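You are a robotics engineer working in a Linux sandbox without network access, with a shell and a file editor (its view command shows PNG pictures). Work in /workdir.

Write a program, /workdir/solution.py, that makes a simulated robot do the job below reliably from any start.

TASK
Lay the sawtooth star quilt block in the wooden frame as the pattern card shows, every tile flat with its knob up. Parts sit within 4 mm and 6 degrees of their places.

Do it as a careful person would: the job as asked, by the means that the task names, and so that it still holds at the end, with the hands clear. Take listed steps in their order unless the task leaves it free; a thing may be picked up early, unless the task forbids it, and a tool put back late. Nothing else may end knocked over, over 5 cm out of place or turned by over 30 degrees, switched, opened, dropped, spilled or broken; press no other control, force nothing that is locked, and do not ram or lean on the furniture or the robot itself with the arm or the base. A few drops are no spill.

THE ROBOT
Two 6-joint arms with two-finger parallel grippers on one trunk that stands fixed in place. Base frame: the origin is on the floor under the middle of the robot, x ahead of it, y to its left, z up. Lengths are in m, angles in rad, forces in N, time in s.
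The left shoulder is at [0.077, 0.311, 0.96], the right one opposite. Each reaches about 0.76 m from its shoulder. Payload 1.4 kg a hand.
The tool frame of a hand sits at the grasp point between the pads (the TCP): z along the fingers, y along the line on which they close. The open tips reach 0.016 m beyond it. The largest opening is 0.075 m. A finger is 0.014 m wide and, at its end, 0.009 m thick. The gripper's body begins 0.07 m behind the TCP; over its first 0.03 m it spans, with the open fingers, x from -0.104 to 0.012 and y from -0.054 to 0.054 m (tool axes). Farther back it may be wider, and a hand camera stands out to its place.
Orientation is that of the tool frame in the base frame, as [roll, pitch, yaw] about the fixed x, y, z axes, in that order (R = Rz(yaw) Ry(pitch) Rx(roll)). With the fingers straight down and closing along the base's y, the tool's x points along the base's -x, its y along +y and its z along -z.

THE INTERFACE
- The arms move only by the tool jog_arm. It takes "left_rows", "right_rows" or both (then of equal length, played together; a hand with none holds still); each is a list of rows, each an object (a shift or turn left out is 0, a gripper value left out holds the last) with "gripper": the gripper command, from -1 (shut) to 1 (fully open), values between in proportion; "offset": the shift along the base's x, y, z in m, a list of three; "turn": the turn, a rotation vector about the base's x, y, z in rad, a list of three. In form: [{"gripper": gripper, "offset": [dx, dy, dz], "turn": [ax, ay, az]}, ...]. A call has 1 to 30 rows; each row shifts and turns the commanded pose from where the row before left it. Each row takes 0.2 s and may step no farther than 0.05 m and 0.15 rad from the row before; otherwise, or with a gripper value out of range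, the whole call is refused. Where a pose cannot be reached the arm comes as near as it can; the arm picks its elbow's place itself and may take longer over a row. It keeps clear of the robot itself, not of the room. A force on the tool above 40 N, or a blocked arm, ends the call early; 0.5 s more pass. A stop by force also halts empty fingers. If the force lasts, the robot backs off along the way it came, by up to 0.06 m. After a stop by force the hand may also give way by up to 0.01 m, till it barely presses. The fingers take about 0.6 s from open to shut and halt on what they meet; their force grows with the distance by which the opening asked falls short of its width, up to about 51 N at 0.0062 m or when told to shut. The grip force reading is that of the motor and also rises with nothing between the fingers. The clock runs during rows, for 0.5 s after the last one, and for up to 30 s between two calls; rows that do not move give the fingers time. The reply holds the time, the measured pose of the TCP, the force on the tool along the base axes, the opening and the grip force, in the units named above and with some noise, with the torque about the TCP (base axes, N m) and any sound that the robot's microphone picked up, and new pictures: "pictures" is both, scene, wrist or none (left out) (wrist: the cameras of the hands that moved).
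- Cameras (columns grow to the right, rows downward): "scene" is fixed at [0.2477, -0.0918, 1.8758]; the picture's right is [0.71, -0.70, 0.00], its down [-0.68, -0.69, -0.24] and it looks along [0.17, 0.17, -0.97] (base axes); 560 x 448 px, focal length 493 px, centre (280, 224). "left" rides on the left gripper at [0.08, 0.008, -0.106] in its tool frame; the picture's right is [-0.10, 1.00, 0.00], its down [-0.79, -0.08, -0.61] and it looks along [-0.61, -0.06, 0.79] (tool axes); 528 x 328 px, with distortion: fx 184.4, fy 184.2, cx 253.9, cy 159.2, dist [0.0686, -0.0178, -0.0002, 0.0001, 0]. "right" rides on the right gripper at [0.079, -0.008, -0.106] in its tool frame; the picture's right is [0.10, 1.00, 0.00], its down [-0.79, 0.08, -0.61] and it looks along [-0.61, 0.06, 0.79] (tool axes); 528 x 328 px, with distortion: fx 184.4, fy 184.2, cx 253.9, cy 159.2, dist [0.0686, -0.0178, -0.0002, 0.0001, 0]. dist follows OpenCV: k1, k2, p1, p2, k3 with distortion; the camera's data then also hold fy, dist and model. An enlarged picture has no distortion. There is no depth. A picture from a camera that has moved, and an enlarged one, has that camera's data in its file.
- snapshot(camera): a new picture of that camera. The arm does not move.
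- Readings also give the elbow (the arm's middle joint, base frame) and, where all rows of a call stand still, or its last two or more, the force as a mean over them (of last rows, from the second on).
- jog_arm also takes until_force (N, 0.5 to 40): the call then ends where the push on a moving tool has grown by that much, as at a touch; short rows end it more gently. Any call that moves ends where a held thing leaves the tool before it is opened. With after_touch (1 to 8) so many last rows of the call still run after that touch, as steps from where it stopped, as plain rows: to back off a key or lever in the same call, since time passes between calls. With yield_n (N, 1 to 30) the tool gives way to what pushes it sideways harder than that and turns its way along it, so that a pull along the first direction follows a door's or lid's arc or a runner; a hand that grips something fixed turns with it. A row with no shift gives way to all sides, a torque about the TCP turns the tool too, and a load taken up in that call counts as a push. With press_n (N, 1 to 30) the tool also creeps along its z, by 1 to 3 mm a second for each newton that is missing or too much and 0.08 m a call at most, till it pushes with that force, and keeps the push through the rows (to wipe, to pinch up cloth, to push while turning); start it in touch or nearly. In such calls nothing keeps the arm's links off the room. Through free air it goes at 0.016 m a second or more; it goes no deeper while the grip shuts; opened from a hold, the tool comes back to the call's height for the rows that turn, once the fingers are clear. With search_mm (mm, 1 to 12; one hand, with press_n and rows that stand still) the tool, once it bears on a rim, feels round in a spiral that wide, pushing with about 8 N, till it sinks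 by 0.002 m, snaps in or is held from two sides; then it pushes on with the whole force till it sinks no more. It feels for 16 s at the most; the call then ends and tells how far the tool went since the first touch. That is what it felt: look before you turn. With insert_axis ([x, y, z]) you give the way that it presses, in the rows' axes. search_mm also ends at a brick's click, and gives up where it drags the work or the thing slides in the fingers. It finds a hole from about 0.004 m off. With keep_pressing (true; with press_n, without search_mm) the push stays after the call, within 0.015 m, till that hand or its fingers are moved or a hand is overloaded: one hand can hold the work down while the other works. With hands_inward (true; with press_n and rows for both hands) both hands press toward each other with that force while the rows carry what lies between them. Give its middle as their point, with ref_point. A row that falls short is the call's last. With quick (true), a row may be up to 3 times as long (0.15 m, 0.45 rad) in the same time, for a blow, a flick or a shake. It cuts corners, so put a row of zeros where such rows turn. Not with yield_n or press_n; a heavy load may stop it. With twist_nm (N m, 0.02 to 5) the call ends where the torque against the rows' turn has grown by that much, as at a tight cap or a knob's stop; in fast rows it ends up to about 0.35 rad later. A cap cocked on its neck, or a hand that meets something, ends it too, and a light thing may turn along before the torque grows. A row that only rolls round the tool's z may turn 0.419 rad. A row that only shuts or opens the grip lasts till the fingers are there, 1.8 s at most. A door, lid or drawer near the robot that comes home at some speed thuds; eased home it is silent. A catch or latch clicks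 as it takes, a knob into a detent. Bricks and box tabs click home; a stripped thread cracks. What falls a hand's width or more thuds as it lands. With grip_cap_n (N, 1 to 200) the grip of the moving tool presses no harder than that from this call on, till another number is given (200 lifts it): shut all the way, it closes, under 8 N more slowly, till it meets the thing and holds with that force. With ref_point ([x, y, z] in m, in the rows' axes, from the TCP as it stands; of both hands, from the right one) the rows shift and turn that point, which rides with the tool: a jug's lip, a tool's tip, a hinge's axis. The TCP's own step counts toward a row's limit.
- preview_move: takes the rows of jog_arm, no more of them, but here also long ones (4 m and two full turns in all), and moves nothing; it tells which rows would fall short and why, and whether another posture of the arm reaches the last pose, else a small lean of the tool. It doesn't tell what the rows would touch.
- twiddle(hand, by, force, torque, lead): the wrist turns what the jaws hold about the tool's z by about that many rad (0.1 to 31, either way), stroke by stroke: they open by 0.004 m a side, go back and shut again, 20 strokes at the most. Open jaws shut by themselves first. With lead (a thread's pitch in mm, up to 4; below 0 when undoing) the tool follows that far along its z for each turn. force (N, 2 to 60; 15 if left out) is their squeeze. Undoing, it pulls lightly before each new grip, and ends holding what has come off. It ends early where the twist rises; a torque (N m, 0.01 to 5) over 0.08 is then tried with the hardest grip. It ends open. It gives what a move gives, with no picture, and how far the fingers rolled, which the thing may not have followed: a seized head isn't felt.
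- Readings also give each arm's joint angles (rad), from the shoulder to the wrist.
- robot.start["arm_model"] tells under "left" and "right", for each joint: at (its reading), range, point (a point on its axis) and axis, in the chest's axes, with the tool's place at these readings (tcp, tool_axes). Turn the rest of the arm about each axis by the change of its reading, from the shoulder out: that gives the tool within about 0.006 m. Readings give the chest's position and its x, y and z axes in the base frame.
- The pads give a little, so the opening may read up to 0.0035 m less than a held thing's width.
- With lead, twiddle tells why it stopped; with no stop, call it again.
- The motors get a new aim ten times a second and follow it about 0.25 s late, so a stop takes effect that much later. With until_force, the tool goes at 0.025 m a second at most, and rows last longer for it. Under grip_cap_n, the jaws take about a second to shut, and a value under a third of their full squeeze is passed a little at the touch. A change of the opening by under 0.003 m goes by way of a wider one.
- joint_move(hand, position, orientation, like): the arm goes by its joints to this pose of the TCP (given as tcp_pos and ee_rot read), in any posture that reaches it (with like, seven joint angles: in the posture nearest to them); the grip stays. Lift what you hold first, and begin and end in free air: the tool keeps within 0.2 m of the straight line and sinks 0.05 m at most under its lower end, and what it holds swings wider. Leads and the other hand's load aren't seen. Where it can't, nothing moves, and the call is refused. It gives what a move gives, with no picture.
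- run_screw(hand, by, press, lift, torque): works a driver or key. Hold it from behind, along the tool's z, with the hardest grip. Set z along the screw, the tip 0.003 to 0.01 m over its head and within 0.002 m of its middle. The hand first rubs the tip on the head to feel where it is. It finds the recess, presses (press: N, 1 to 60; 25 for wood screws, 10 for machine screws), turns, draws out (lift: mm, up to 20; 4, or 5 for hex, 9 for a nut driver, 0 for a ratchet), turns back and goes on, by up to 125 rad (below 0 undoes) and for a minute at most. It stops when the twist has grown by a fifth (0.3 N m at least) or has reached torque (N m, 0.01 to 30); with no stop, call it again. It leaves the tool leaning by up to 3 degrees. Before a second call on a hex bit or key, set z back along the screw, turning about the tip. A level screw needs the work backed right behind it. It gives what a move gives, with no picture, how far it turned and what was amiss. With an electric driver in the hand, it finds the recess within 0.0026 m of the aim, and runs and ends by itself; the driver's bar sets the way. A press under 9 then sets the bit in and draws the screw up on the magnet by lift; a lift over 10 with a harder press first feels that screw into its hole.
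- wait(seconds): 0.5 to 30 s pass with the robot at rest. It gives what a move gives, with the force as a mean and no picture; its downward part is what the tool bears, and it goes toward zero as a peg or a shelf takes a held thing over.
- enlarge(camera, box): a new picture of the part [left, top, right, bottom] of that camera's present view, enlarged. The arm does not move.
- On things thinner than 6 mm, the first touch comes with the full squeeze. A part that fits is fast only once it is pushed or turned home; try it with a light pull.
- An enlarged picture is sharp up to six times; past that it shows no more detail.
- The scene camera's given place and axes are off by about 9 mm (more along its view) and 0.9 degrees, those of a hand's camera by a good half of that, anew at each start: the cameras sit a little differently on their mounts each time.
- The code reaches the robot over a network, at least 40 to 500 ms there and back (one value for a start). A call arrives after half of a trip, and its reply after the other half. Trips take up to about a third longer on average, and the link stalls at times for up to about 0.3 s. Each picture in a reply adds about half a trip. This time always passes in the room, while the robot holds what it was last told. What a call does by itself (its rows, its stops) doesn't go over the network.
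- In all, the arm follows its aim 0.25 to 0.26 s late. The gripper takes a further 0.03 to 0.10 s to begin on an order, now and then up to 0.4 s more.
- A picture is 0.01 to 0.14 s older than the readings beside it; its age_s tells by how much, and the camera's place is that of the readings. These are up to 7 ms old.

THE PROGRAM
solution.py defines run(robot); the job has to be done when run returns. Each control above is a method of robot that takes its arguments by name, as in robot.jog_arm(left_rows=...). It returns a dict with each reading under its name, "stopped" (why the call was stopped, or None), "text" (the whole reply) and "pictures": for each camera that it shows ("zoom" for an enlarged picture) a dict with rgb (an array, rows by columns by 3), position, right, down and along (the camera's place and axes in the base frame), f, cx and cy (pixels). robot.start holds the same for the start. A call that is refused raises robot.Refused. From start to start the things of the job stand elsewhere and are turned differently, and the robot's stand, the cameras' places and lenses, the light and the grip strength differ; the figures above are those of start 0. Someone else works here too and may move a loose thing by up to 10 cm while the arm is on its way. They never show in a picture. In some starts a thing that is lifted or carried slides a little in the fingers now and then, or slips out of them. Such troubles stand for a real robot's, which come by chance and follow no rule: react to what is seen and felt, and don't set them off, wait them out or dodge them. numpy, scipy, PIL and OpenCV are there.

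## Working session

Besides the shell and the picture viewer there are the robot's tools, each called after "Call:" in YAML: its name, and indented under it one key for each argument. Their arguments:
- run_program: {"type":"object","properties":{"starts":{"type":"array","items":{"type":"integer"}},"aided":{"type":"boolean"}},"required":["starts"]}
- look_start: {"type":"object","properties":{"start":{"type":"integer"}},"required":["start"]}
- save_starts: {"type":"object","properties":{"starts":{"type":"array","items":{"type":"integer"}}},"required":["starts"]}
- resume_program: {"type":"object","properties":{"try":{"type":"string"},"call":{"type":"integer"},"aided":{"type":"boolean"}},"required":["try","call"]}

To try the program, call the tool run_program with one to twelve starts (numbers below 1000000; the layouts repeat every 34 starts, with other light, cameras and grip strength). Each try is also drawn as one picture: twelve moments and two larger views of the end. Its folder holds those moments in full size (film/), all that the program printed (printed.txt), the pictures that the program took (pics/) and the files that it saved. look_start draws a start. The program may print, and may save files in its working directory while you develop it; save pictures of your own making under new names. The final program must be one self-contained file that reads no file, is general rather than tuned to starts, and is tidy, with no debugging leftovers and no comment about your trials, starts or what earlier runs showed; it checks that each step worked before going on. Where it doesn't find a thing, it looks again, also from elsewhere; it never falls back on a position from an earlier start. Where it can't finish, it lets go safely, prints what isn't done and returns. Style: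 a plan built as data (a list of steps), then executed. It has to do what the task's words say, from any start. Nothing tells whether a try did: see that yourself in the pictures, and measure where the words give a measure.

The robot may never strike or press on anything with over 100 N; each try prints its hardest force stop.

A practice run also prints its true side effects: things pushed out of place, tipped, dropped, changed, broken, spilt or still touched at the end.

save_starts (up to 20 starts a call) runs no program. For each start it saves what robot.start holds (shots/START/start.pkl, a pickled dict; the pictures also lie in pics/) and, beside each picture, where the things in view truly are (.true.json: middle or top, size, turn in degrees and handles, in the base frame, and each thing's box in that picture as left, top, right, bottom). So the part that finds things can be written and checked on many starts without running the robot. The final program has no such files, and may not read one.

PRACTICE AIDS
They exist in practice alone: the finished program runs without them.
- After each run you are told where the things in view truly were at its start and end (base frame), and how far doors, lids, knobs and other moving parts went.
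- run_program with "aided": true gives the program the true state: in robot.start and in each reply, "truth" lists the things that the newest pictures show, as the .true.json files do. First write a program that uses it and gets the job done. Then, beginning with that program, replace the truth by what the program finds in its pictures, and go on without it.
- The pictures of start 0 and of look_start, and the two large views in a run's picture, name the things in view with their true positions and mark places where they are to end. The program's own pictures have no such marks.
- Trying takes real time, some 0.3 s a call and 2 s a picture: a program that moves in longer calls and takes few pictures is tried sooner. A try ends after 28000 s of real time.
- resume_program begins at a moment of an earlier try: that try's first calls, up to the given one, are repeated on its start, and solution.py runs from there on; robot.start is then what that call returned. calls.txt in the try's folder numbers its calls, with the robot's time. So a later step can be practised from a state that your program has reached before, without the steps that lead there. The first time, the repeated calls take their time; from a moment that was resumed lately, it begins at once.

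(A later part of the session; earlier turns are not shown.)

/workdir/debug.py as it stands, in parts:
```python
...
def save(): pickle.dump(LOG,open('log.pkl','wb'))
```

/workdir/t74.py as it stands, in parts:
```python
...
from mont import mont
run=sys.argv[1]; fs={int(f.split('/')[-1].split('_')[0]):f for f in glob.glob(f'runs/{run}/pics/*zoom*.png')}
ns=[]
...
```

Call:
run_program:
  starts: [232,233,234,235,236,237,238,239,240,241,242,243]

```text
start 232: the program ran to its end; ended at 1322 s after 820 calls; force stops 0; side effects: none; picture: runs/039_start232/film.png
truly, at the start (base frame, m): quilt block frame middle [0.42, -0.14, 0.755], turned -90.0 degrees; square tile middle [0.325, 0.025, 0.76], turned -82.0 degrees; square tile middle [0.529, -0.386, 0.76], turned 96.0 degrees; square tile middle [0.536, 0.236, 0.752], turned -65.0 degrees; square tile middle [0.406, -0.307, 0.76], turned -51.0 degrees; large triangle tile middle [0.613, 0.092, 0.757], turned 91.0 degrees; large triangle tile middle [0.329, -0.415, 0.76], turned -96.0 degrees; large triangle tile middle [0.617, 0.0, 0.758], turned 10.0 degrees; large triangle tile middle [0.684, -0.449, 0.752], turned 9.0 degrees; small triangle tile middle [0.251, 0.052, 0.751], turned -116.0 degrees; small triangle tile middle [0.649, -0.222, 0.752], turned -34.0 degrees; small triangle tile middle [0.586, -0.135, 0.76], turned 128.0 degrees; small triangle tile middle [0.671, -0.355, 0.752], turned 3.0 degrees; small triangle tile middle [0.306, -0.315, 0.76], turned 139.0 degrees; small triangle tile middle [0.324, 0.248, 0.752], turned -35.0 degrees; small triangle tile middle [0.546, -0.464, 0.76], turned -124.0 degrees
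truly, at the end (base frame, m): quilt block frame middle [0.42, -0.14, 0.755], turned -90.0 degrees; square tile middle [0.352, -0.208, 0.766], turned -90.0 degrees; square tile middle [0.352, -0.071, 0.766], turned 180.0 degrees; square tile middle [0.488, -0.208, 0.766], turned -91.0 degrees; square tile middle [0.489, -0.071, 0.766], turned 0.0 degrees; large triangle tile middle [0.352, -0.141, 0.766], turned -90.0 degrees; large triangle tile middle [0.488, -0.139, 0.766], turned 90.0 degrees; large triangle tile middle [0.421, -0.207, 0.766], turned 1.0 degrees; large triangle tile middle [0.421, -0.071, 0.766], turned 180.0 degrees; small triangle tile middle [0.444, -0.072, 0.766], turned -180.0 degrees; small triangle tile middle [0.396, -0.207, 0.766], turned 0.0 degrees; small triangle tile middle [0.487, -0.164, 0.766], turned 90.0 degrees; small triangle tile middle [0.353, -0.118, 0.766], turned -92.0 degrees; small triangle tile middle [0.488, -0.116, 0.766], turned 88.0 degrees; small triangle tile middle [0.444, -0.207, 0.766], turned 0.0 degrees; small triangle tile middle [0.397, -0.073, 0.766], turned -180.0 degrees
Trying again: a green tile is not where it was.
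Trying again: the yellow tile has slid in the fingers.
The block is laid.

start 233: the program ran to its end; ended at 1335 s after 1039 calls; force stops 0; side effects: none; picture: runs/039_start233/film.png
truly, at the start (base frame, m): quilt block frame middle [0.47, -0.04, 0.755], turned -90.0 degrees; square tile middle [0.352, 0.229, 0.76], turned 11.0 degrees; square tile middle [0.532, -0.386, 0.759], turned -160.0 degrees; square tile middle [0.574, 0.35, 0.752], turned 13.0 degrees; square tile middle [0.588, -0.227, 0.76], turned 49.0 degrees; large triangle tile middle [0.771, 0.239, 0.752], turned -69.0 degrees; large triangle tile middle [0.365, -0.233, 0.76], turned 0.0 degrees; large triangle tile middle [0.666, 0.067, 0.757], turned -24.0 degrees; large triangle tile middle [0.712, -0.317, 0.752], turned 22.0 degrees; small triangle tile middle [0.452, 0.335, 0.752], turned -118.0 degrees; small triangle tile middle [0.635, -0.12, 0.76], turned 113.0 degrees; small triangle tile middle [0.687, 0.166, 0.752], turned -129.0 degrees; small triangle tile middle [0.386, -0.41, 0.751], turned -46.0 degrees; small triangle tile middle [0.471, -0.201, 0.76], turned 54.0 degrees; small triangle tile middle [0.574, 0.253, 0.76], turned 101.0 degrees; small triangle tile middle [0.67, -0.038, 0.758], turned -128.0 degrees
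truly, at the end (base frame, m): quilt block frame middle [0.47, -0.04, 0.755], turned -90.0 degrees; square tile middle [0.402, -0.108, 0.766], turned 0.0 degrees; square tile middle [0.538, 0.028, 0.766], turned -90.0 degrees; square tile middle [0.402, 0.028, 0.766], turned 0.0 degrees; square tile middle [0.538, -0.108, 0.766], turned 90.0 degrees; large triangle tile middle [0.403, -0.04, 0.766], turned -90.0 degrees; large triangle tile middle [0.537, -0.039, 0.766], turned 89.0 degrees; large triangle tile middle [0.472, -0.108, 0.766], turned 0.0 degrees; large triangle tile middle [0.47, 0.028, 0.766], turned 180.0 degrees; small triangle tile middle [0.494, 0.027, 0.766], turned -180.0 degrees; small triangle tile middle [0.403, -0.016, 0.766], turned -90.0 degrees; small triangle tile middle [0.446, -0.108, 0.766], turned 0.0 degrees; small triangle tile middle [0.537, -0.063, 0.766], turned 90.0 degrees; small triangle tile middle [0.537, -0.016, 0.766], turned 89.0 degrees; small triangle tile middle [0.494, -0.108, 0.766], turned -1.0 degrees; small triangle tile middle [0.447, 0.027, 0.766], turned -180.0 degrees
Trying again: the green tile has slid in the fingers.
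Trying again: the red tile has slid in the fingers.
The block is laid.

start 234: the program ran to its end; ended at 1092 s after 858 calls; force stops 0; side effects: none; picture: runs/039_start234/film.png
truly, at the start (base frame, m): quilt block frame middle [0.47, -0.09, 0.755], turned -90.0 degrees; square tile middle [0.449, 0.151, 0.76], turned 149.0 degrees; square tile middle [0.635, -0.122, 0.76], turned 86.0 degrees; square tile middle [0.433, 0.261, 0.758], turned 153.0 degrees; square tile middle [0.382, -0.356, 0.76], turned -84.0 degrees; large triangle tile middle [0.555, 0.262, 0.757], turned -5.0 degrees; large triangle tile middle [0.329, -0.438, 0.759], turned 34.0 degrees; large triangle tile middle [0.633, -0.004, 0.76], turned -73.0 degrees; large triangle tile middle [0.684, -0.185, 0.754], turned 6.0 degrees; small triangle tile middle [0.351, 0.144, 0.76], turned 46.0 degrees; small triangle tile middle [0.46, -0.262, 0.76], turned 10.0 degrees; small triangle tile middle [0.688, 0.089, 0.752], turned 124.0 degrees; small triangle tile middle [0.528, -0.274, 0.76], turned 158.0 degrees; small triangle tile middle [0.57, -0.438, 0.76], turned 60.0 degrees; small triangle tile middle [0.608, 0.144, 0.76], turned -86.0 degrees; small triangle tile middle [0.443, -0.464, 0.752], turned -166.0 degrees
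truly, at the end (base frame, m): quilt block frame middle [0.47, -0.09, 0.755], turned -90.0 degrees; square tile middle [0.402, -0.158, 0.766], turned 90.0 degrees; square tile middle [0.538, -0.158, 0.766], turned 90.0 degrees; square tile middle [0.402, -0.022, 0.766], turned 0.0 degrees; square tile middle [0.538, -0.022, 0.766], turned 0.0 degrees; large triangle tile middle [0.47, -0.022, 0.766], turned 180.0 degrees; large triangle tile middle [0.538, -0.089, 0.766], turned 90.0 degrees; large triangle tile middle [0.402, -0.089, 0.766], turned -90.0 degrees; large triangle tile middle [0.47, -0.158, 0.766], turned 0.0 degrees; small triangle tile middle [0.403, -0.066, 0.766], turned -90.0 degrees; small triangle tile middle [0.537, -0.113, 0.766], turned 89.0 degrees; small triangle tile middle [0.446, -0.157, 0.766], turned 0.0 degrees; small triangle tile middle [0.494, -0.023, 0.766], turned 180.0 degrees; small triangle tile middle [0.446, -0.023, 0.766], turned 180.0 degrees; small triangle tile middle [0.402, -0.113, 0.766], turned -91.0 degrees; small triangle tile middle [0.537, -0.066, 0.766], turned 89.0 degrees
Trying again: a yellow tile is not where it was.
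The block is laid.

start 235: the program ran to its end; ended at 1549 s after 1053 calls; force stops 0; side effects: none; picture: runs/039_start235/film.png
truly, at the start (base frame, m): quilt block frame middle [0.52, -0.19, 0.755], turned -90.0 degrees; square tile middle [0.391, -0.039, 0.76], turned 75.0 degrees; square tile middle [0.756, -0.333, 0.752], turned -71.0 degrees; square tile middle [0.542, 0.198, 0.752], turned -174.0 degrees; square tile middle [0.636, -0.431, 0.76], turned 78.0 degrees; large triangle tile middle [0.412, 0.188, 0.752], turned 7.0 degrees; large triangle tile middle [0.405, -0.473, 0.76], turned 92.0 degrees; large triangle tile middle [0.651, -0.02, 0.76], turned 86.0 degrees; large triangle tile middle [0.537, -0.437, 0.76], turned 159.0 degrees; small triangle tile middle [0.359, 0.04, 0.755], turned -172.0 degrees; small triangle tile middle [0.75, -0.421, 0.752], turned -61.0 degrees; small triangle tile middle [0.458, -0.003, 0.76], turned -81.0 degrees; small triangle tile middle [0.498, -0.527, 0.76], turned -71.0 degrees; small triangle tile middle [0.414, -0.348, 0.76], turned -80.0 degrees; small triangle tile middle [0.651, 0.103, 0.76], turned -73.0 degrees; small triangle tile middle [0.754, -0.187, 0.752], turned 120.0 degrees
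truly, at the end (base frame, m): quilt block frame middle [0.52, -0.19, 0.755], turned -90.0 degrees; square tile middle [0.588, -0.122, 0.766], turned 90.0 degrees; square tile middle [0.588, -0.258, 0.766], turned -90.0 degrees; square tile middle [0.451, -0.257, 0.766], turned 90.0 degrees; square tile middle [0.451, -0.122, 0.766], turned 90.0 degrees; large triangle tile middle [0.452, -0.19, 0.766], turned -90.0 degrees; large triangle tile middle [0.587, -0.189, 0.766], turned 90.0 degrees; large triangle tile middle [0.52, -0.257, 0.766], turned 0.0 degrees; large triangle tile middle [0.519, -0.122, 0.766], turned 180.0 degrees; small triangle tile middle [0.586, -0.213, 0.766], turned 90.0 degrees; small triangle tile middle [0.495, -0.256, 0.766], turned 0.0 degrees; small triangle tile middle [0.544, -0.123, 0.766], turned -180.0 degrees; small triangle tile middle [0.452, -0.166, 0.766], turned -89.0 degrees; small triangle tile middle [0.587, -0.166, 0.766], turned 89.0 degrees; small triangle tile middle [0.543, -0.257, 0.766], turned 0.0 degrees; small triangle tile middle [0.496, -0.123, 0.766], turned 180.0 degrees
Trying again: the right arm cannot get at the red tile.
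Trying again: the green tile has slid in the fingers.
Trying again: the red tile has slid in the fingers.
The block is laid.

start 236: the program ran to its end; ended at 1025 s after 840 calls; force stops 0; side effects: none; picture: runs/039_start236/film.png
truly, at the start (base frame, m): quilt block frame middle [0.37, 0.01, 0.755], turned -90.0 degrees; square tile middle [0.346, 0.355, 0.759], turned 5.0 degrees; square tile middle [0.469, -0.15, 0.76], turned -8.0 degrees; square tile middle [0.492, 0.313, 0.76], turned 66.0 degrees; square tile middle [0.558, -0.153, 0.758], turned 102.0 degrees; large triangle tile middle [0.563, 0.141, 0.757], turned 104.0 degrees; large triangle tile middle [0.268, -0.351, 0.755], turned 149.0 degrees; large triangle tile middle [0.593, -0.062, 0.752], turned 89.0 degrees; large triangle tile middle [0.541, -0.29, 0.76], turned -152.0 degrees; small triangle tile middle [0.285, 0.162, 0.76], turned -80.0 degrees; small triangle tile middle [0.36, -0.162, 0.76], turned 10.0 degrees; small triangle tile middle [0.264, 0.294, 0.76], turned 178.0 degrees; small triangle tile middle [0.434, -0.337, 0.759], turned 26.0 degrees; small triangle tile middle [0.214, -0.155, 0.758], turned 73.0 degrees; small triangle tile middle [0.578, 0.285, 0.751], turned 154.0 degrees; small triangle tile middle [0.612, 0.047, 0.752], turned -172.0 degrees
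truly, at the end (base frame, m): quilt block frame middle [0.37, 0.01, 0.755], turned -90.0 degrees; square tile middle [0.302, -0.058, 0.766], turned -90.0 degrees; square tile middle [0.438, 0.078, 0.766], turned 0.0 degrees; square tile middle [0.302, 0.078, 0.766], turned 0.0 degrees; square tile middle [0.439, -0.058, 0.766], turned 90.0 degrees; large triangle tile middle [0.302, 0.01, 0.766], turned -90.0 degrees; large triangle tile middle [0.438, 0.01, 0.766], turned 90.0 degrees; large triangle tile middle [0.371, -0.057, 0.766], turned 0.0 degrees; large triangle tile middle [0.37, 0.078, 0.766], turned 180.0 degrees; small triangle tile middle [0.304, 0.034, 0.766], turned -90.0 degrees; small triangle tile middle [0.437, -0.014, 0.766], turned 90.0 degrees; small triangle tile middle [0.346, -0.058, 0.766], turned 0.0 degrees; small triangle tile middle [0.394, 0.077, 0.766], turned -180.0 degrees; small triangle tile middle [0.303, -0.014, 0.766], turned -92.0 degrees; small triangle tile middle [0.347, 0.077, 0.766], turned -179.0 degrees; small triangle tile middle [0.395, -0.058, 0.766], turned 0.0 degrees
The block is laid.

start 237: the program ran to its end; ended at 1192 s after 930 calls; force stops 0; side effects: none; picture: runs/039_start237/film.png
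truly, at the start (base frame, m): quilt block frame middle [0.42, -0.04, 0.755], turned -90.0 degrees; square tile middle [0.589, 0.092, 0.76], turned -166.0 degrees; square tile middle [0.514, -0.306, 0.76], turned -56.0 degrees; square tile middle [0.606, 0.225, 0.759], turned 58.0 degrees; square tile middle [0.312, -0.414, 0.752], turned 42.0 degrees; large triangle tile middle [0.292, 0.197, 0.76], turned -16.0 degrees; large triangle tile middle [0.29, -0.315, 0.76], turned 153.0 degrees; large triangle tile middle [0.628, -0.171, 0.754], turned 22.0 degrees; large triangle tile middle [0.635, -0.301, 0.754], turned -29.0 degrees; small triangle tile middle [0.325, 0.305, 0.76], turned 173.0 degrees; small triangle tile middle [0.461, -0.423, 0.752], turned -149.0 degrees; small triangle tile middle [0.576, -0.027, 0.76], turned 73.0 degrees; small triangle tile middle [0.606, -0.391, 0.758], turned -95.0 degrees; small triangle tile middle [0.266, -0.188, 0.757], turned -170.0 degrees; small triangle tile middle [0.396, 0.268, 0.76], turned 162.0 degrees; small triangle tile middle [0.436, -0.217, 0.76], turned 116.0 degrees
truly, at the end (base frame, m): quilt block frame middle [0.42, -0.04, 0.755], turned -90.0 degrees; square tile middle [0.352, -0.108, 0.766], turned -180.0 degrees; square tile middle [0.352, 0.028, 0.766], turned 0.0 degrees; square tile middle [0.488, -0.108, 0.766], turned 0.0 degrees; square tile middle [0.488, 0.028, 0.766], turned 90.0 degrees; large triangle tile middle [0.422, 0.028, 0.766], turned 180.0 degrees; large triangle tile middle [0.488, -0.039, 0.766], turned 90.0 degrees; large triangle tile middle [0.352, -0.041, 0.766], turned -90.0 degrees; large triangle tile middle [0.419, -0.108, 0.766], turned 0.0 degrees; small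 triangle tile middle [0.444, 0.026, 0.766], turned 180.0 degrees; small triangle tile middle [0.487, -0.063, 0.766], turned 90.0 degrees; small triangle tile middle [0.353, -0.016, 0.766], turned -90.0 degrees; small triangle tile middle [0.396, -0.107, 0.766], turned 0.0 degrees; small triangle tile middle [0.444, -0.107, 0.766], turned 0.0 degrees; small triangle tile middle [0.397, 0.027, 0.766], turned 179.0 degrees; small triangle tile middle [0.487, -0.016, 0.766], turned 89.0 degrees
The block is laid.

start 238: the program ran to its end; ended at 1403 s after 843 calls; force stops 0; side effects: none; picture: runs/039_start238/film.png
truly, at the start (base frame, m): quilt block frame middle [0.42, 0.06, 0.755], turned -90.0 degrees; square tile middle [0.402, 0.397, 0.76], turned 10.0 degrees; square tile middle [0.395, -0.123, 0.76], turned -106.0 degrees; square tile middle [0.652, 0.231, 0.752], turned 115.0 degrees; square tile middle [0.678, -0.104, 0.752], turned -46.0 degrees; large triangle tile middle [0.588, 0.434, 0.754], turned -72.0 degrees; large triangle tile middle [0.315, -0.288, 0.759], turned -79.0 degrees; large triangle tile middle [0.532, 0.246, 0.76], turned -107.0 degrees; large triangle tile middle [0.567, -0.236, 0.76], turned -93.0 degrees; small triangle tile middle [0.309, 0.403, 0.76], turned -18.0 degrees; small triangle tile middle [0.643, -0.014, 0.752], turned 152.0 degrees; small triangle tile middle [0.406, 0.311, 0.76], turned 2.0 degrees; small triangle tile middle [0.496, -0.199, 0.76], turned -58.0 degrees; small triangle tile middle [0.485, -0.108, 0.76], turned -175.0 degrees; small triangle tile middle [0.647, 0.337, 0.752], turned -71.0 degrees; small triangle tile middle [0.44, -0.327, 0.752], turned -37.0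 degrees
truly, at the end (base frame, m): quilt block frame middle [0.421, 0.06, 0.755], turned -90.0 degrees; square tile middle [0.489, 0.128, 0.766], turned 0.0 degrees; square tile middle [0.352, 0.128, 0.766], turned -90.0 degrees; square tile middle [0.352, -0.008, 0.766], turned 90.0 degrees; square tile middle [0.489, -0.008, 0.766], turned 0.0 degrees; large triangle tile middle [0.354, 0.06, 0.766], turned -90.0 degrees; large triangle tile middle [0.421, 0.127, 0.766], turned 180.0 degrees; large triangle tile middle [0.488, 0.06, 0.766], turned 90.0 degrees; large triangle tile middle [0.42, -0.008, 0.766], turned 0.0 degrees; small triangle tile middle [0.445, 0.127, 0.766], turned 180.0 degrees; small triangle tile middle [0.396, -0.007, 0.766], turned 0.0 degrees; small triangle tile middle [0.487, 0.036, 0.766], turned 90.0 degrees; small triangle tile middle [0.353, 0.083, 0.766], turned -90.0 degrees; small triangle tile middle [0.353, 0.036, 0.766], turned -91.0 degrees; small triangle tile middle [0.444, -0.008, 0.766], turned -1.0 degrees; small triangle tile middle [0.488, 0.084, 0.766], turned 89.0 degrees
The block is laid.

start 239: the program ran to its end; ended at 1280 s after 947 calls; force stops 0; side effects: none; picture: runs/039_start239/film.png
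truly, at the start (base frame, m): quilt block frame middle [0.47, -0.14, 0.755], turned -90.0 degrees; square tile middle [0.415, -0.293, 0.76], turned 64.0 degrees; square tile middle [0.585, -0.473, 0.76], turned 179.0 degrees; square tile middle [0.445, 0.091, 0.76], turned 114.0 degrees; square tile middle [0.517, -0.445, 0.76], turned -66.0 degrees; large triangle tile middle [0.324, 0.193, 0.759], turned -85.0 degrees; large triangle tile middle [0.333, -0.495, 0.757], turned 7.0 degrees; large triangle tile middle [0.683, -0.039, 0.755], turned -28.0 degrees; large triangle tile middle [0.651, -0.397, 0.76], turned -14.0 degrees; small triangle tile middle [0.497, 0.253, 0.752], turned -152.0 degrees; small triangle tile middle [0.702, -0.244, 0.752], turned -83.0 degrees; small triangle tile middle [0.593, 0.076, 0.76], turned -165.0 degrees; small triangle tile middle [0.322, -0.426, 0.758], turned 14.0 degrees; small triangle tile middle [0.301, -0.291, 0.751], turned -70.0 degrees; small triangle tile middle [0.313, -0.059, 0.756], turned 99.0 degrees; small triangle tile middle [0.437, -0.379, 0.76], turned -93.0 degrees
truly, at the end (base frame, m): quilt block frame middle [0.47, -0.14, 0.755], turned -90.0 degrees; square tile middle [0.538, -0.072, 0.766], turned 90.0 degrees; square tile middle [0.538, -0.208, 0.766], turned -180.0 degrees; square tile middle [0.402, -0.207, 0.766], turned 90.0 degrees; square tile middle [0.402, -0.072, 0.766], turned 0.0 degrees; large triangle tile middle [0.471, -0.072, 0.766], turned -179.0 degrees; large triangle tile middle [0.538, -0.14, 0.766], turned 90.0 degrees; large triangle tile middle [0.471, -0.207, 0.766], turned 0.0 degrees; large triangle tile middle [0.403, -0.14, 0.766], turned -90.0 degrees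; small triangle tile middle [0.494, -0.073, 0.766], turned 180.0 degrees; small triangle tile middle [0.446, -0.207, 0.766], turned 0.0 degrees; small triangle tile middle [0.402, -0.116, 0.766], turned -90.0 degrees; small triangle tile middle [0.537, -0.164, 0.766], turned 90.0 degrees; small triangle tile middle [0.494, -0.207, 0.766], turned -1.0 degrees; small triangle tile middle [0.446, -0.073, 0.766], turned -180.0 degrees; small triangle tile middle [0.537, -0.116, 0.766], turned 89.0 degrees
Trying again: the fingers missed a blue tile.
The block is laid.

start 240: the program ran to its end; ended at 1064 s after 837 calls; force stops 0; side effects: none; picture: runs/039_start240/film.png
truly, at the start (base frame, m): quilt block frame middle [0.37, -0.09, 0.755], turned -90.0 degrees; square tile middle [0.254, 0.072, 0.76], turned 142.0 degrees; square tile middle [0.599, -0.185, 0.752], turned 149.0 degrees; square tile middle [0.343, 0.154, 0.76], turned 62.0 degrees; square tile middle [0.565, -0.054, 0.757], turned -18.0 degrees; large triangle tile middle [0.384, 0.281, 0.754], turned 30.0 degrees; large triangle tile middle [0.239, -0.348, 0.76], turned 78.0 degrees; large triangle tile middle [0.455, 0.087, 0.76], turned -57.0 degrees; large triangle tile middle [0.506, -0.44, 0.758], turned 10.0 degrees; small triangle tile middle [0.234, 0.262, 0.757], turned -176.0 degrees; small triangle tile middle [0.396, -0.272, 0.76], turned 147.0 degrees; small triangle tile middle [0.61, 0.064, 0.752], turned 78.0 degrees; small triangle tile middle [0.488, -0.299, 0.76], turned 177.0 degrees; small triangle tile middle [0.264, -0.248, 0.76], turned -80.0 degrees; small triangle tile middle [0.574, 0.228, 0.75], turned 110.0 degrees; small triangle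 tile middle [0.415, -0.377, 0.76], turned -70.0 degrees
truly, at the end (base frame, m): quilt block frame middle [0.37, -0.09, 0.755], turned -90.0 degrees; square tile middle [0.438, -0.022, 0.766], turned 90.0 degrees; square tile middle [0.302, -0.158, 0.766], turned 180.0 degrees; square tile middle [0.302, -0.022, 0.766], turned 90.0 degrees; square tile middle [0.438, -0.158, 0.766], turned 0.0 degrees; large triangle tile middle [0.303, -0.091, 0.766], turned -90.0 degrees; large triangle tile middle [0.437, -0.09, 0.766], turned 90.0 degrees; large triangle tile middle [0.371, -0.157, 0.766], turned 0.0 degrees; large triangle tile middle [0.37, -0.023, 0.766], turned -179.0 degrees; small triangle tile middle [0.303, -0.066, 0.766], turned -90.0 degrees; small triangle tile middle [0.438, -0.114, 0.766], turned 90.0 degrees; small triangle tile middle [0.346, -0.157, 0.766], turned 0.0 degrees; small triangle tile middle [0.394, -0.024, 0.766], turned 180.0 degrees; small triangle tile middle [0.347, -0.023, 0.766], turned -179.0 degrees; small triangle tile middle [0.394, -0.158, 0.766], turned 0.0 degrees; small triangle tile middle [0.438, -0.066, 0.766], turned 89.0 degrees
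The block is laid.

start 241: the program ran to its end; ended at 1409 s after 895 calls; force stops 0; side effects: none; picture: runs/039_start241/film.png
truly, at the start (base frame, m): quilt block frame middle [0.42, 0.01, 0.755], turned -90.0 degrees; square tile middle [0.394, 0.272, 0.76], turned -165.0 degrees; square tile middle [0.461, -0.265, 0.76], turned -90.0 degrees; square tile middle [0.474, 0.374, 0.756], turned 69.0 degrees; square tile middle [0.662, -0.321, 0.752], turned 21.0 degrees; large triangle tile middle [0.605, 0.082, 0.759], turned -178.0 degrees; large triangle tile middle [0.257, -0.213, 0.755], turned 132.0 degrees; large triangle tile middle [0.64, 0.201, 0.752], turned 110.0 degrees; large triangle tile middle [0.551, -0.265, 0.76], turned 94.0 degrees; small triangle tile middle [0.364, 0.38, 0.752], turned 65.0 degrees; small triangle tile middle [0.394, -0.202, 0.76], turned -17.0 degrees; small triangle tile middle [0.297, 0.32, 0.76], turned 96.0 degrees; small triangle tile middle [0.481, -0.345, 0.755], turned -21.0 degrees; small triangle tile middle [0.525, -0.171, 0.76], turned 112.0 degrees; small triangle tile middle [0.568, 0.376, 0.752], turned 175.0 degrees; small triangle tile middle [0.651, -0.191, 0.752], turned 126.0 degrees
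truly, at the end (base frame, m): quilt block frame middle [0.42, 0.01, 0.755], turned -90.0 degrees; square tile middle [0.352, -0.058, 0.766], turned -180.0 degrees; square tile middle [0.488, 0.078, 0.766], turned 0.0 degrees; square tile middle [0.352, 0.078, 0.766], turned 0.0 degrees; square tile middle [0.488, -0.058, 0.766], turned 0.0 degrees; large triangle tile middle [0.421, -0.058, 0.766], turned -1.0 degrees; large triangle tile middle [0.418, 0.078, 0.766], turned -180.0 degrees; large triangle tile middle [0.352, 0.01, 0.766], turned -90.0 degrees; large triangle tile middle [0.487, 0.01, 0.766], turned 89.0 degrees; small triangle tile middle [0.353, 0.033, 0.766], turned -89.0 degrees; small triangle tile middle [0.486, -0.014, 0.766], turned 90.0 degrees; small triangle tile middle [0.397, -0.057, 0.766], turned 0.0 degrees; small triangle tile middle [0.444, 0.076, 0.766], turned 180.0 degrees; small triangle tile middle [0.488, 0.033, 0.766], turned 89.0 degrees; small triangle tile middle [0.397, 0.076, 0.766], turned -180.0 degrees; small triangle tile middle [0.444, -0.057, 0.766], turned 0.0 degrees
Trying again: the green tile has left the fingers.
Trying again: a red tile is not where it was.
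The block is laid.

start 242: the program ran to its end; ended at 1187 s after 918 calls; force stops 0; side effects: none; picture: runs/039_start242/film.png
truly, at the start (base frame, m): quilt block frame middle [0.42, -0.04, 0.755], turned -90.0 degrees; square tile middle [0.296, 0.147, 0.76], turned 24.0 degrees; square tile middle [0.575, -0.049, 0.76], turned -171.0 degrees; square tile middle [0.52, 0.111, 0.76], turned 168.0 degrees; square tile middle [0.382, -0.387, 0.759], turned 22.0 degrees; large triangle tile middle [0.515, 0.33, 0.754], turned -43.0 degrees; large triangle tile middle [0.444, -0.229, 0.76], turned 3.0 degrees; large triangle tile middle [0.653, 0.171, 0.752], turned -101.0 degrees; large triangle tile middle [0.605, -0.315, 0.759], turned -161.0 degrees; small triangle tile middle [0.278, 0.226, 0.752], turned 49.0 degrees; small triangle tile middle [0.655, -0.114, 0.752], turned -52.0 degrees; small triangle tile middle [0.432, 0.116, 0.76], turned -165.0 degrees; small triangle tile middle [0.414, -0.295, 0.76], turned -114.0 degrees; small triangle tile middle [0.269, -0.387, 0.758], turned 39.0 degrees; small triangle tile middle [0.369, 0.193, 0.76], turned 171.0 degrees; small triangle tile middle [0.669, -0.02, 0.752], turned 57.0 degrees
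truly, at the end (base frame, m): quilt block frame middle [0.42, -0.04, 0.755], turned -90.0 degrees; square tile middle [0.352, -0.108, 0.766], turned 0.0 degrees; square tile middle [0.488, -0.108, 0.766], turned -180.0 degrees; square tile middle [0.352, 0.028, 0.766], turned -180.0 degrees; square tile middle [0.488, 0.028, 0.766], turned 90.0 degrees; large triangle tile middle [0.42, 0.027, 0.766], turned -180.0 degrees; large triangle tile middle [0.488, -0.04, 0.766], turned 90.0 degrees; large triangle tile middle [0.353, -0.04, 0.766], turned -90.0 degrees; large triangle tile middle [0.42, -0.108, 0.766], turned 0.0 degrees; small triangle tile middle [0.353, -0.016, 0.766], turned -89.0 degrees; small triangle tile middle [0.396, -0.107, 0.766], turned 0.0 degrees; small triangle tile middle [0.444, 0.027, 0.766], turned 179.0 degrees; small triangle tile middle [0.487, -0.064, 0.766], turned 90.0 degrees; small triangle tile middle [0.487, -0.016, 0.766], turned 89.0 degrees; small triangle tile middle [0.397, 0.027, 0.766], turned -180.0 degrees; small triangle tile middle [0.444, -0.108, 0.766], turned -2.0 degrees
Trying again: the yellow tile has slid in the fingers.
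The block is laid.

start 243: the program ran to its end; ended at 1110 s after 880 calls; force stops 0; side effects: none; picture: runs/039_start243/film.png
truly, at the start (base frame, m): quilt block frame middle [0.37, -0.09, 0.755], turned -90.0 degrees; square tile middle [0.274, 0.122, 0.76], turned 127.0 degrees; square tile middle [0.542, -0.157, 0.76], turned 111.0 degrees; square tile middle [0.602, 0.052, 0.752], turned -19.0 degrees; square tile middle [0.249, -0.38, 0.76], turned 135.0 degrees; large triangle tile middle [0.552, -0.077, 0.76], turned 153.0 degrees; large triangle tile middle [0.387, -0.267, 0.76], turned -21.0 degrees; large triangle tile middle [0.53, 0.271, 0.757], turned 87.0 degrees; large triangle tile middle [0.501, -0.365, 0.76], turned 94.0 degrees; small triangle tile middle [0.276, 0.335, 0.752], turned -144.0 degrees; small triangle tile middle [0.615, -0.345, 0.752], turned 3.0 degrees; small triangle tile middle [0.274, 0.244, 0.76], turned -146.0 degrees; small triangle tile middle [0.634, -0.428, 0.752], turned 38.0 degrees; small triangle tile middle [0.434, -0.413, 0.76], turned 174.0 degrees; small triangle tile middle [0.362, 0.08, 0.76], turned 160.0 degrees; small triangle tile middle [0.32, -0.47, 0.752], turned -90.0 degrees
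truly, at the end (base frame, m): quilt block frame middle [0.371, -0.089, 0.755], turned -90.0 degrees; square tile middle [0.439, -0.021, 0.766], turned 90.0 degrees; square tile middle [0.303, -0.157, 0.766], turned 90.0 degrees; square tile middle [0.439, -0.157, 0.766], turned -90.0 degrees; square tile middle [0.302, -0.021, 0.766], turned -90.0 degrees; large triangle tile middle [0.371, -0.157, 0.766], turned 0.0 degrees; large triangle tile middle [0.439, -0.089, 0.766], turned 90.0 degrees; large triangle tile middle [0.303, -0.089, 0.766], turned -89.0 degrees; large triangle tile middle [0.37, -0.021, 0.766], turned -180.0 degrees; small triangle tile middle [0.303, -0.066, 0.766], turned -91.0 degrees; small triangle tile middle [0.437, -0.113, 0.766], turned 90.0 degrees; small triangle tile middle [0.391, -0.023, 0.766], turned 180.0 degrees; small triangle tile middle [0.347, -0.156, 0.766], turned 0.0 degrees; small triangle tile middle [0.346, -0.023, 0.766], turned -180.0 degrees; small triangle tile middle [0.303, -0.113, 0.766], turned -89.0 degrees; small triangle tile middle [0.437, -0.067, 0.766], turned 90.0 degrees
The block is laid.
```

```bash
cd /workdir; ls runs/039_start243 runs/039_start243/film | head -40; cat ends.py; cat src/b_things.py | sed -n 1,140p
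```

```text
runs/039_start243:
calls.txt
film
film.png
pics
printed.txt
solution.py

runs/039_start243/film:
00_0s.png
01_39s.png
02_79s.png
03_133s.png
04_187s.png
05_261s.png
06_368s.png
07_512s.png
08_669s.png
09_826s.png
10_968s.png
11_1110s.png
import sys, glob, json
import numpy as np, cv2
from PIL import Image
run = sys.argv[1]
tiles = []
for d in sorted(glob.glob(f'runs/{run}_start*'), key=lambda s: int(s.split('start')[1])):
    f = sorted(glob.glob(d + '/film/*.png'))[-1]
    im = np.array(Image.open(f).convert('RGB'))
    tiles.append((d.split('start')[1], im))
rows = []
out = []
for n, im in tiles:
    c = im[20:320, 200:560]
    c = cv2.resize(c, None, fx=1.2, fy=1.2, interpolation=cv2.INTER_CUBIC)
    cv2.putText(c, n, (5, 20), 0, 0.7, (255, 255, 255), 2)
    out.append(c)
while len(out) % 4: out.append(np.zeros_like(out[0]))
Image.fromarray(np.vstack([np.hstack(out[i:i+4]) for i in range(0, len(out), 4)])).save('v/a.png')
# ---------------------------------------------------------------- the things

# The frame's origin is the middle of its underside; a tile's is under its knob.
FRAME_OUTER, FRAME_INNER, PLATE_HALF = 0.108, 0.091, 0.0445
FLOOR_TOP, FRAME_TOP = 0.006, 0.015
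PETAL_TIP, PETAL_WAIST, PETAL_HALF, DISC_RADIUS = 0.04115, 0.0265, 0.005, 0.0169
TILE_THICK, KNOB_TOP, KNOB_RADIUS = 0.009, 0.024, 0.00595
ROUNDING, KNOB_ROUNDING = 0.0008, 0.0016
OUTLINES = {
    "square": np.array([[-1, -1], [1, -1], [1, 1], [-1, 1]]) * 0.02213,
    "small": (np.array([[0, 0], [1, 0], [0, 1]]) - (1 - 0.5 ** 0.5)) * 0.0435,
    "large": (np.array([[-1, 0], [1, 0], [0, 1]]) - [0, 2 ** 0.5 - 1]) * 0.0441,
}
KIND_OF = {"green": "square", "red": "small", "yellow": "small", "blue": "large"}
CARD_BLOCK = 0.208      # the width of the block's picture on the card
CHANNEL = (PLATE_HALF + FRAME_INNER) / 2


@dataclass(eq=False)
class Tile:
    """A loose tile."""
    colour: str
    pose: np.ndarray
    caught: bool = False    # whether it has not come along when drawn inward from here

    @property
    def kind(self):
        return KIND_OF[self.colour]

    def bodies(self):
        return [apply(self.pose, body) for body in (tile_body(self.kind), knob_body())]


@dataclass(eq=False)
class Slot:
    """A place in the block. All poses are in the frame's axes."""
    kind: str
    pose: np.ndarray
    snug: np.ndarray = None     # the push from there that leaves the next tiles most room
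    colour: str = None
    laid: np.ndarray = None     # the pose of the tile that lies there
    moves: int = 0              # how many have been spent on filling it

    def turns(self):
        """The poses in which a tile fits."""
        number = 4 if self.kind == "square" else 1
        return [self.pose @ flat_pose((0, 0, 0), quarter * np.pi / 2) for quarter in range(number)]

    def error(self, pose):
        return min((difference(pose, right) for right in self.turns()), key=norm)


def block_slots():
    """The sixteen slots, in the order of laying: corners, star points, large triangles."""
    inset = -OUTLINES["small"][0, 0] + 0.0011
    point = np.array([PLATE_HALF + inset, CHANNEL - OUTLINES["square"][2, 0] - inset + 0.0004])
    large = FRAME_INNER + OUTLINES["large"][0, 1] - 0.0013
    far_side = [("square", (CHANNEL, CHANNEL), 0, (0.0017, 0.0017)),
                ("small", point, -90, (-0.0012, 0.0026)),
                ("small", point * [1, -1], 0, (-0.0012, -0.0026)),
                ("large", (large, 0), 90, (0, 0))]
    sides = [flat_pose((0, 0, 0), quarter * np.pi / 2) for quarter in range(4)]
    return [Slot(kind, side @ flat_pose((*place, FLOOR_TOP), np.radians(yaw)), apply(side, (*snug, 0)))
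            for kind, place, yaw, snug in far_side for side in sides]


def square_outline(half, middle=(0, 0, 0)):
    return np.sign(OUTLINES["square"]) * half + np.asarray(middle)[:2]


def underside(kind, pose):
    """The lower corners of a tile at this pose."""
    return apply(pose, tile_sides(kind)[0])


def tipped(pose):
    """Whether a tile at this pose has tipped over."""
    return tilt_of(pose) > 0.9


def gap(outline, other):
    """How far two convex outlines are apart; below zero, how far they overlap."""
    widest = -np.inf
    for first, second in ((outline, other), (other, outline)):
        sides = np.roll(first, -1, 0) - first
        outs = sides[:, ::-1] * [1, -1] / norm(sides, axis=1)[:, None]
        widest = max(widest, ((second[None] - first[:, None]) * outs[:, None]).sum(2).min(1).max())
    return widest


def prism(outline, bottom, top):
    return np.vstack([np.c_[outline, np.full(len(outline), z)] for z in (bottom, top)])


def tile_body(kind):
    return prism(OUTLINES[kind], 0, TILE_THICK)


def knob_body():
    return prism(ring(16)[:, :2] * KNOB_RADIUS, TILE_THICK, KNOB_TOP)


# What a picture shows across an edge, going outward: any step, the first step after a plain face,
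# a colour that fades to darker or paler, the end of a colour, or the same but good for a rough fit only.
STEP, FACE_ENDS, FADES, COLOUR_ENDS, ROUGH = range(5)


def edge(start, end, outward, number, mark):
    """Samples of a straight edge, one a row: point, tangent, outward direction and mark."""
    start, end = np.asarray(start, float), np.asarray(end, float)
    points = start + (end - start) * ((np.arange(number) + 1) / (number + 1))[:, None]
    return np.c_[points, np.tile(np.r_[end - start, outward, mark], (number, 1))]


def rounded(rows, first, second, eye, radius=ROUNDING):
    """Move the samples of an edge between two faces to where eye sees it, since it is rounded."""
    axis = rows[:, :3] - radius * (first + second) / (1 + first @ second)
    rays = eye - axis
    outline = (rays @ first > 0) != (rays @ second > 0)
    normals = np.where(outline[:, None], np.cross(rows[:, 3:6], rays), first + second)
    normals *= (np.sign(normals @ (first + second)) / norm(normals, axis=1))[:, None]
    return np.c_[axis + radius * normals, rows[:, 3:]]


def circle(radius, height, number, mark):
    """Samples of a level circle, seen from outside: its middle is outward."""
    outs = ring(number)
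    return np.c_[outs * radius + UP * height, np.cross(UP, outs), -outs, np.full(number, mark)]


def frame_edges(eye):
    """The frame's edges that can be seen from eye; its colour is "pale"."""
    rows = [circle(DISC_RADIUS, FRAME_TOP, 24, STEP)]
    for out in ring(4):
        def side(half, z, outward, number, mark):
            middle, along = out * half + UP * z, np.cross(UP, out) * half
            return edge(middle - along, middle + along, outward, number, mark)

        rows.append(side(PLATE_HALF, FRAME_TOP, out, 24, COLOUR_ENDS))
        for half, wall in ((FRAME_INNER, -out), (FRAME_OUTER, out)):
```

```bash
cd /workdir && python3 ends.py 039
```

```text
(no output)
```

View /workdir/v/a.png

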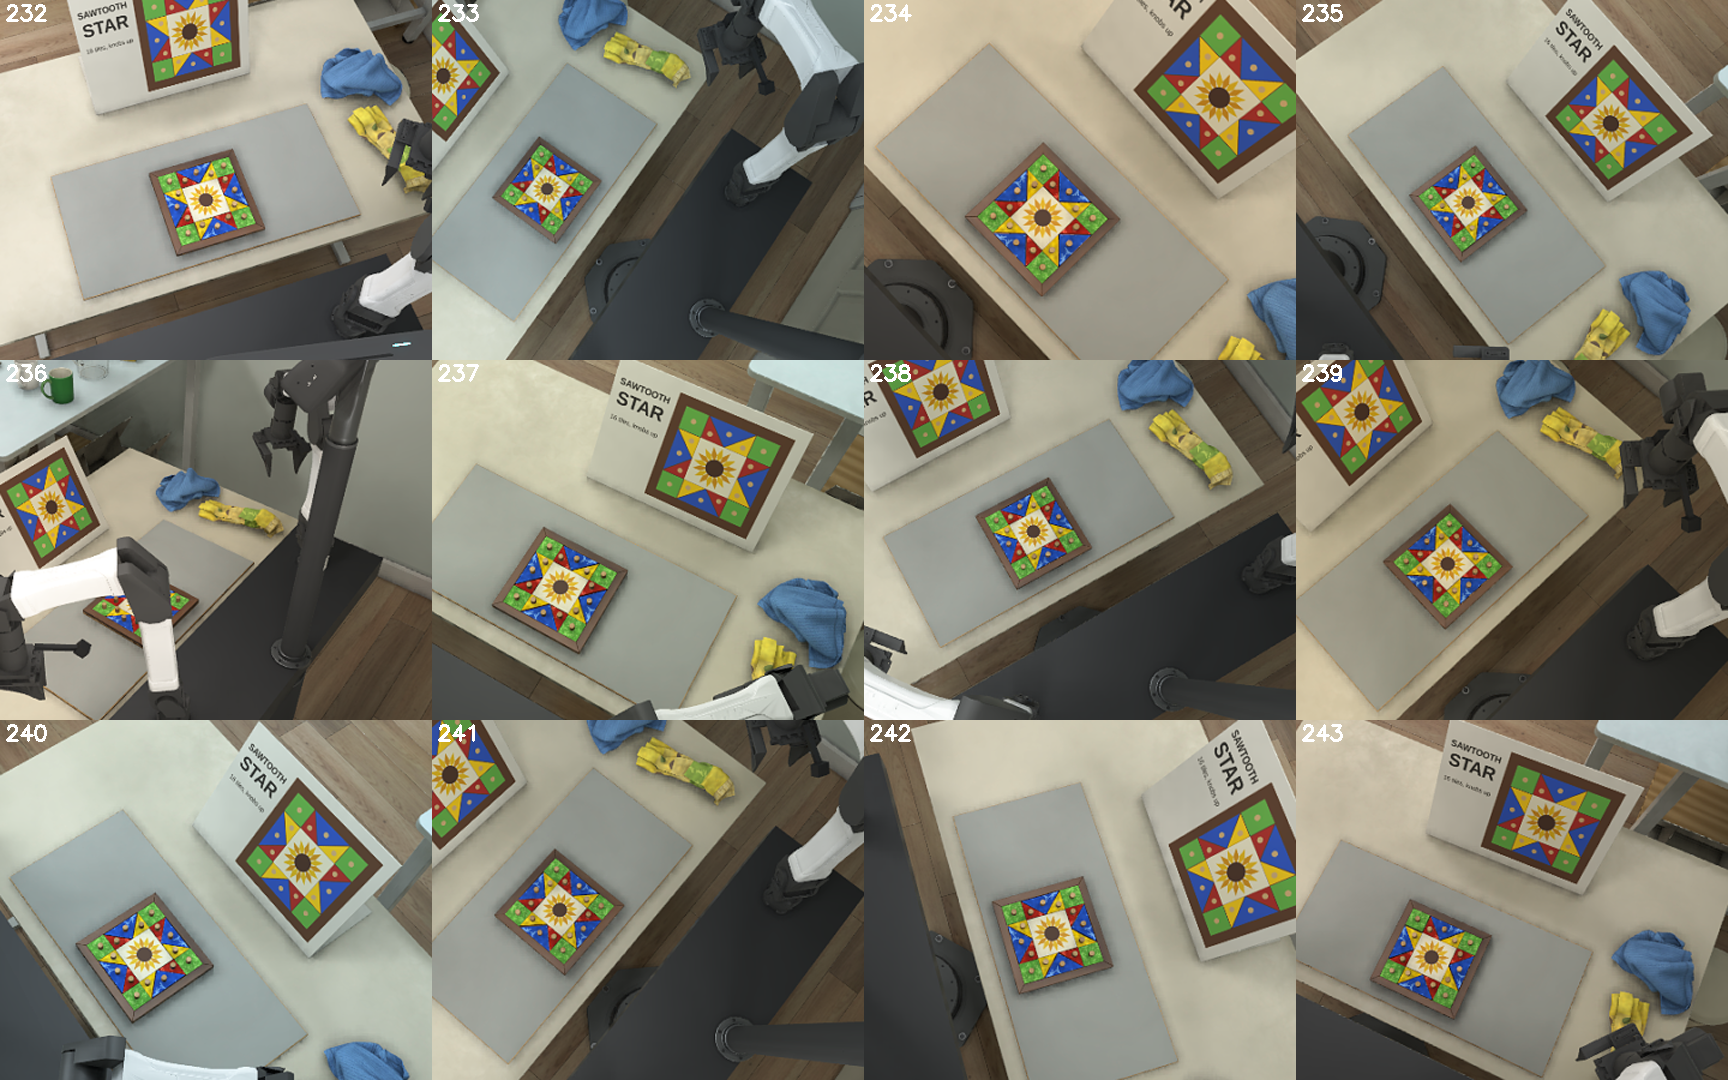

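View /workdir/runs/039_start243/film.png

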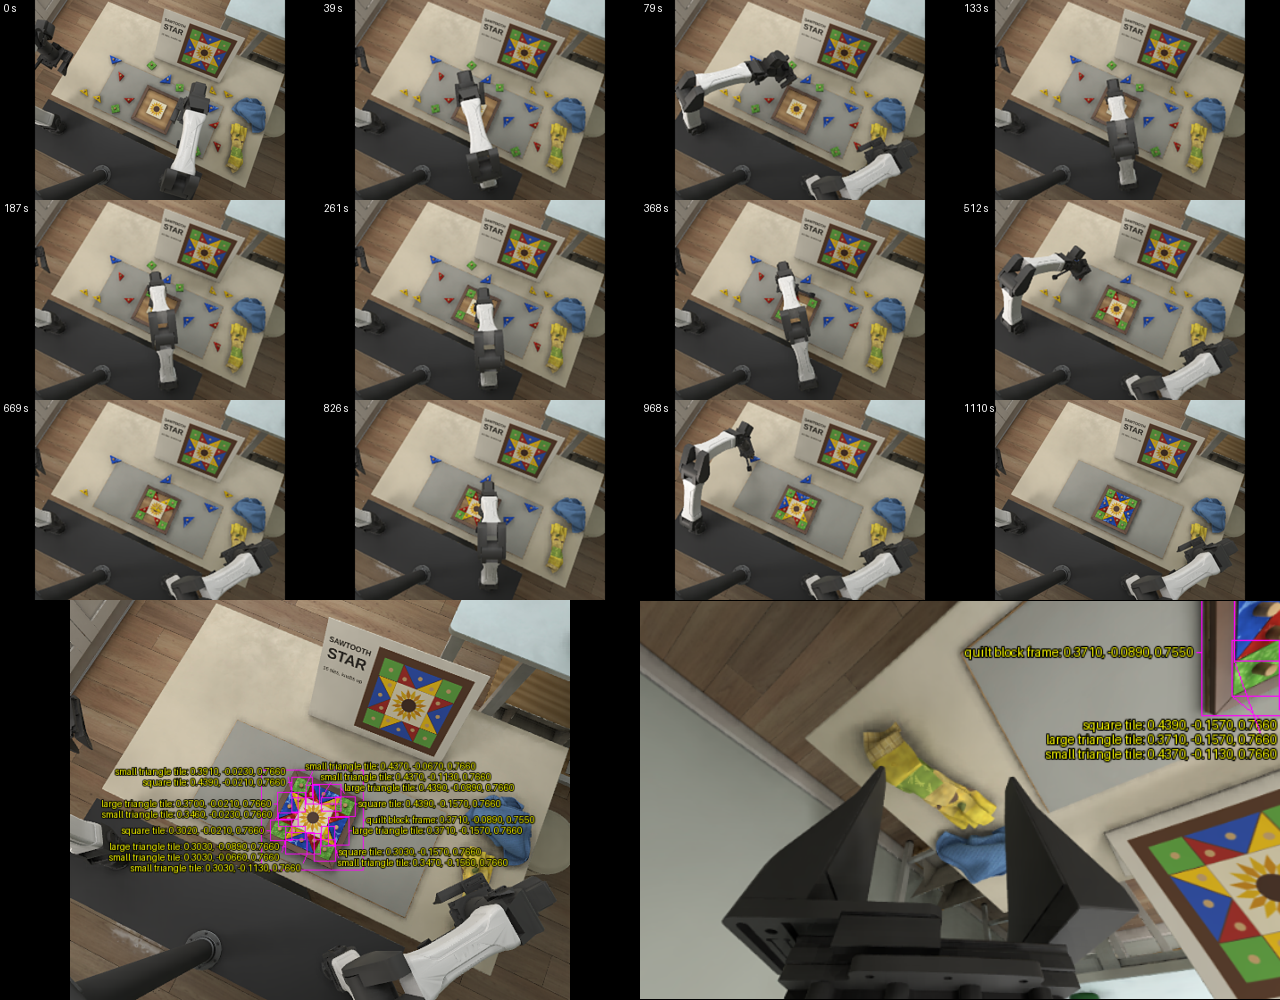

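```bash
cd /workdir && cat > close.py <<'E'
import sys, glob
import numpy as np, cv2
from PIL import Image
run = sys.argv[1]
out = []
for d in sorted(glob.glob(f'runs/{run}_start*'), key=lambda s: int(s.split('start')[1])):
    fs = sorted(glob.glob(d + '/pics/*zoom*.png')) or sorted(glob.glob(d + '/pics/*.png'))
    im = np.array(Image.open(fs[-1]).convert('RGB'))
    im = cv2.resize(im, (528, int(528 * im.shape[0] / im.shape[1])))
    c = np.zeros((330, 528, 3), np.uint8); c[:im.shape[0]] = im[:330]
    cv2.putText(c, d.split('start')[1] + ' ' + fs[-1].split('/')[-1], (5, 20), 0, 0.6, (255, 255, 255), 2)
    out.append(c)
while len(out) % 3: out.append(np.zeros_like(out[0]))
Image.fromarray(np.vstack([np.hstack(out[i:i+3]) for i in range(0, len(out), 3)])).save('v/b.png')
E
python3 close.py 039; ls runs/039_start236/pics | tail -4; ls runs/039_start236/pics | wc -l; cat runs/039_start241/printed.txt; tail -3 runs/039_start241/calls.txt | cut -c1-200
```

```text
890_zoom.json
890_zoom.png
893_zoom.json
893_zoom.png
554
Trying again: the green tile has left the fingers.
Trying again: a red tile is not where it was.
The block is laid.
893 1402.6 s joint_move
894 1407.3 s jog_arm
895 1408.3 s joint_move
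```

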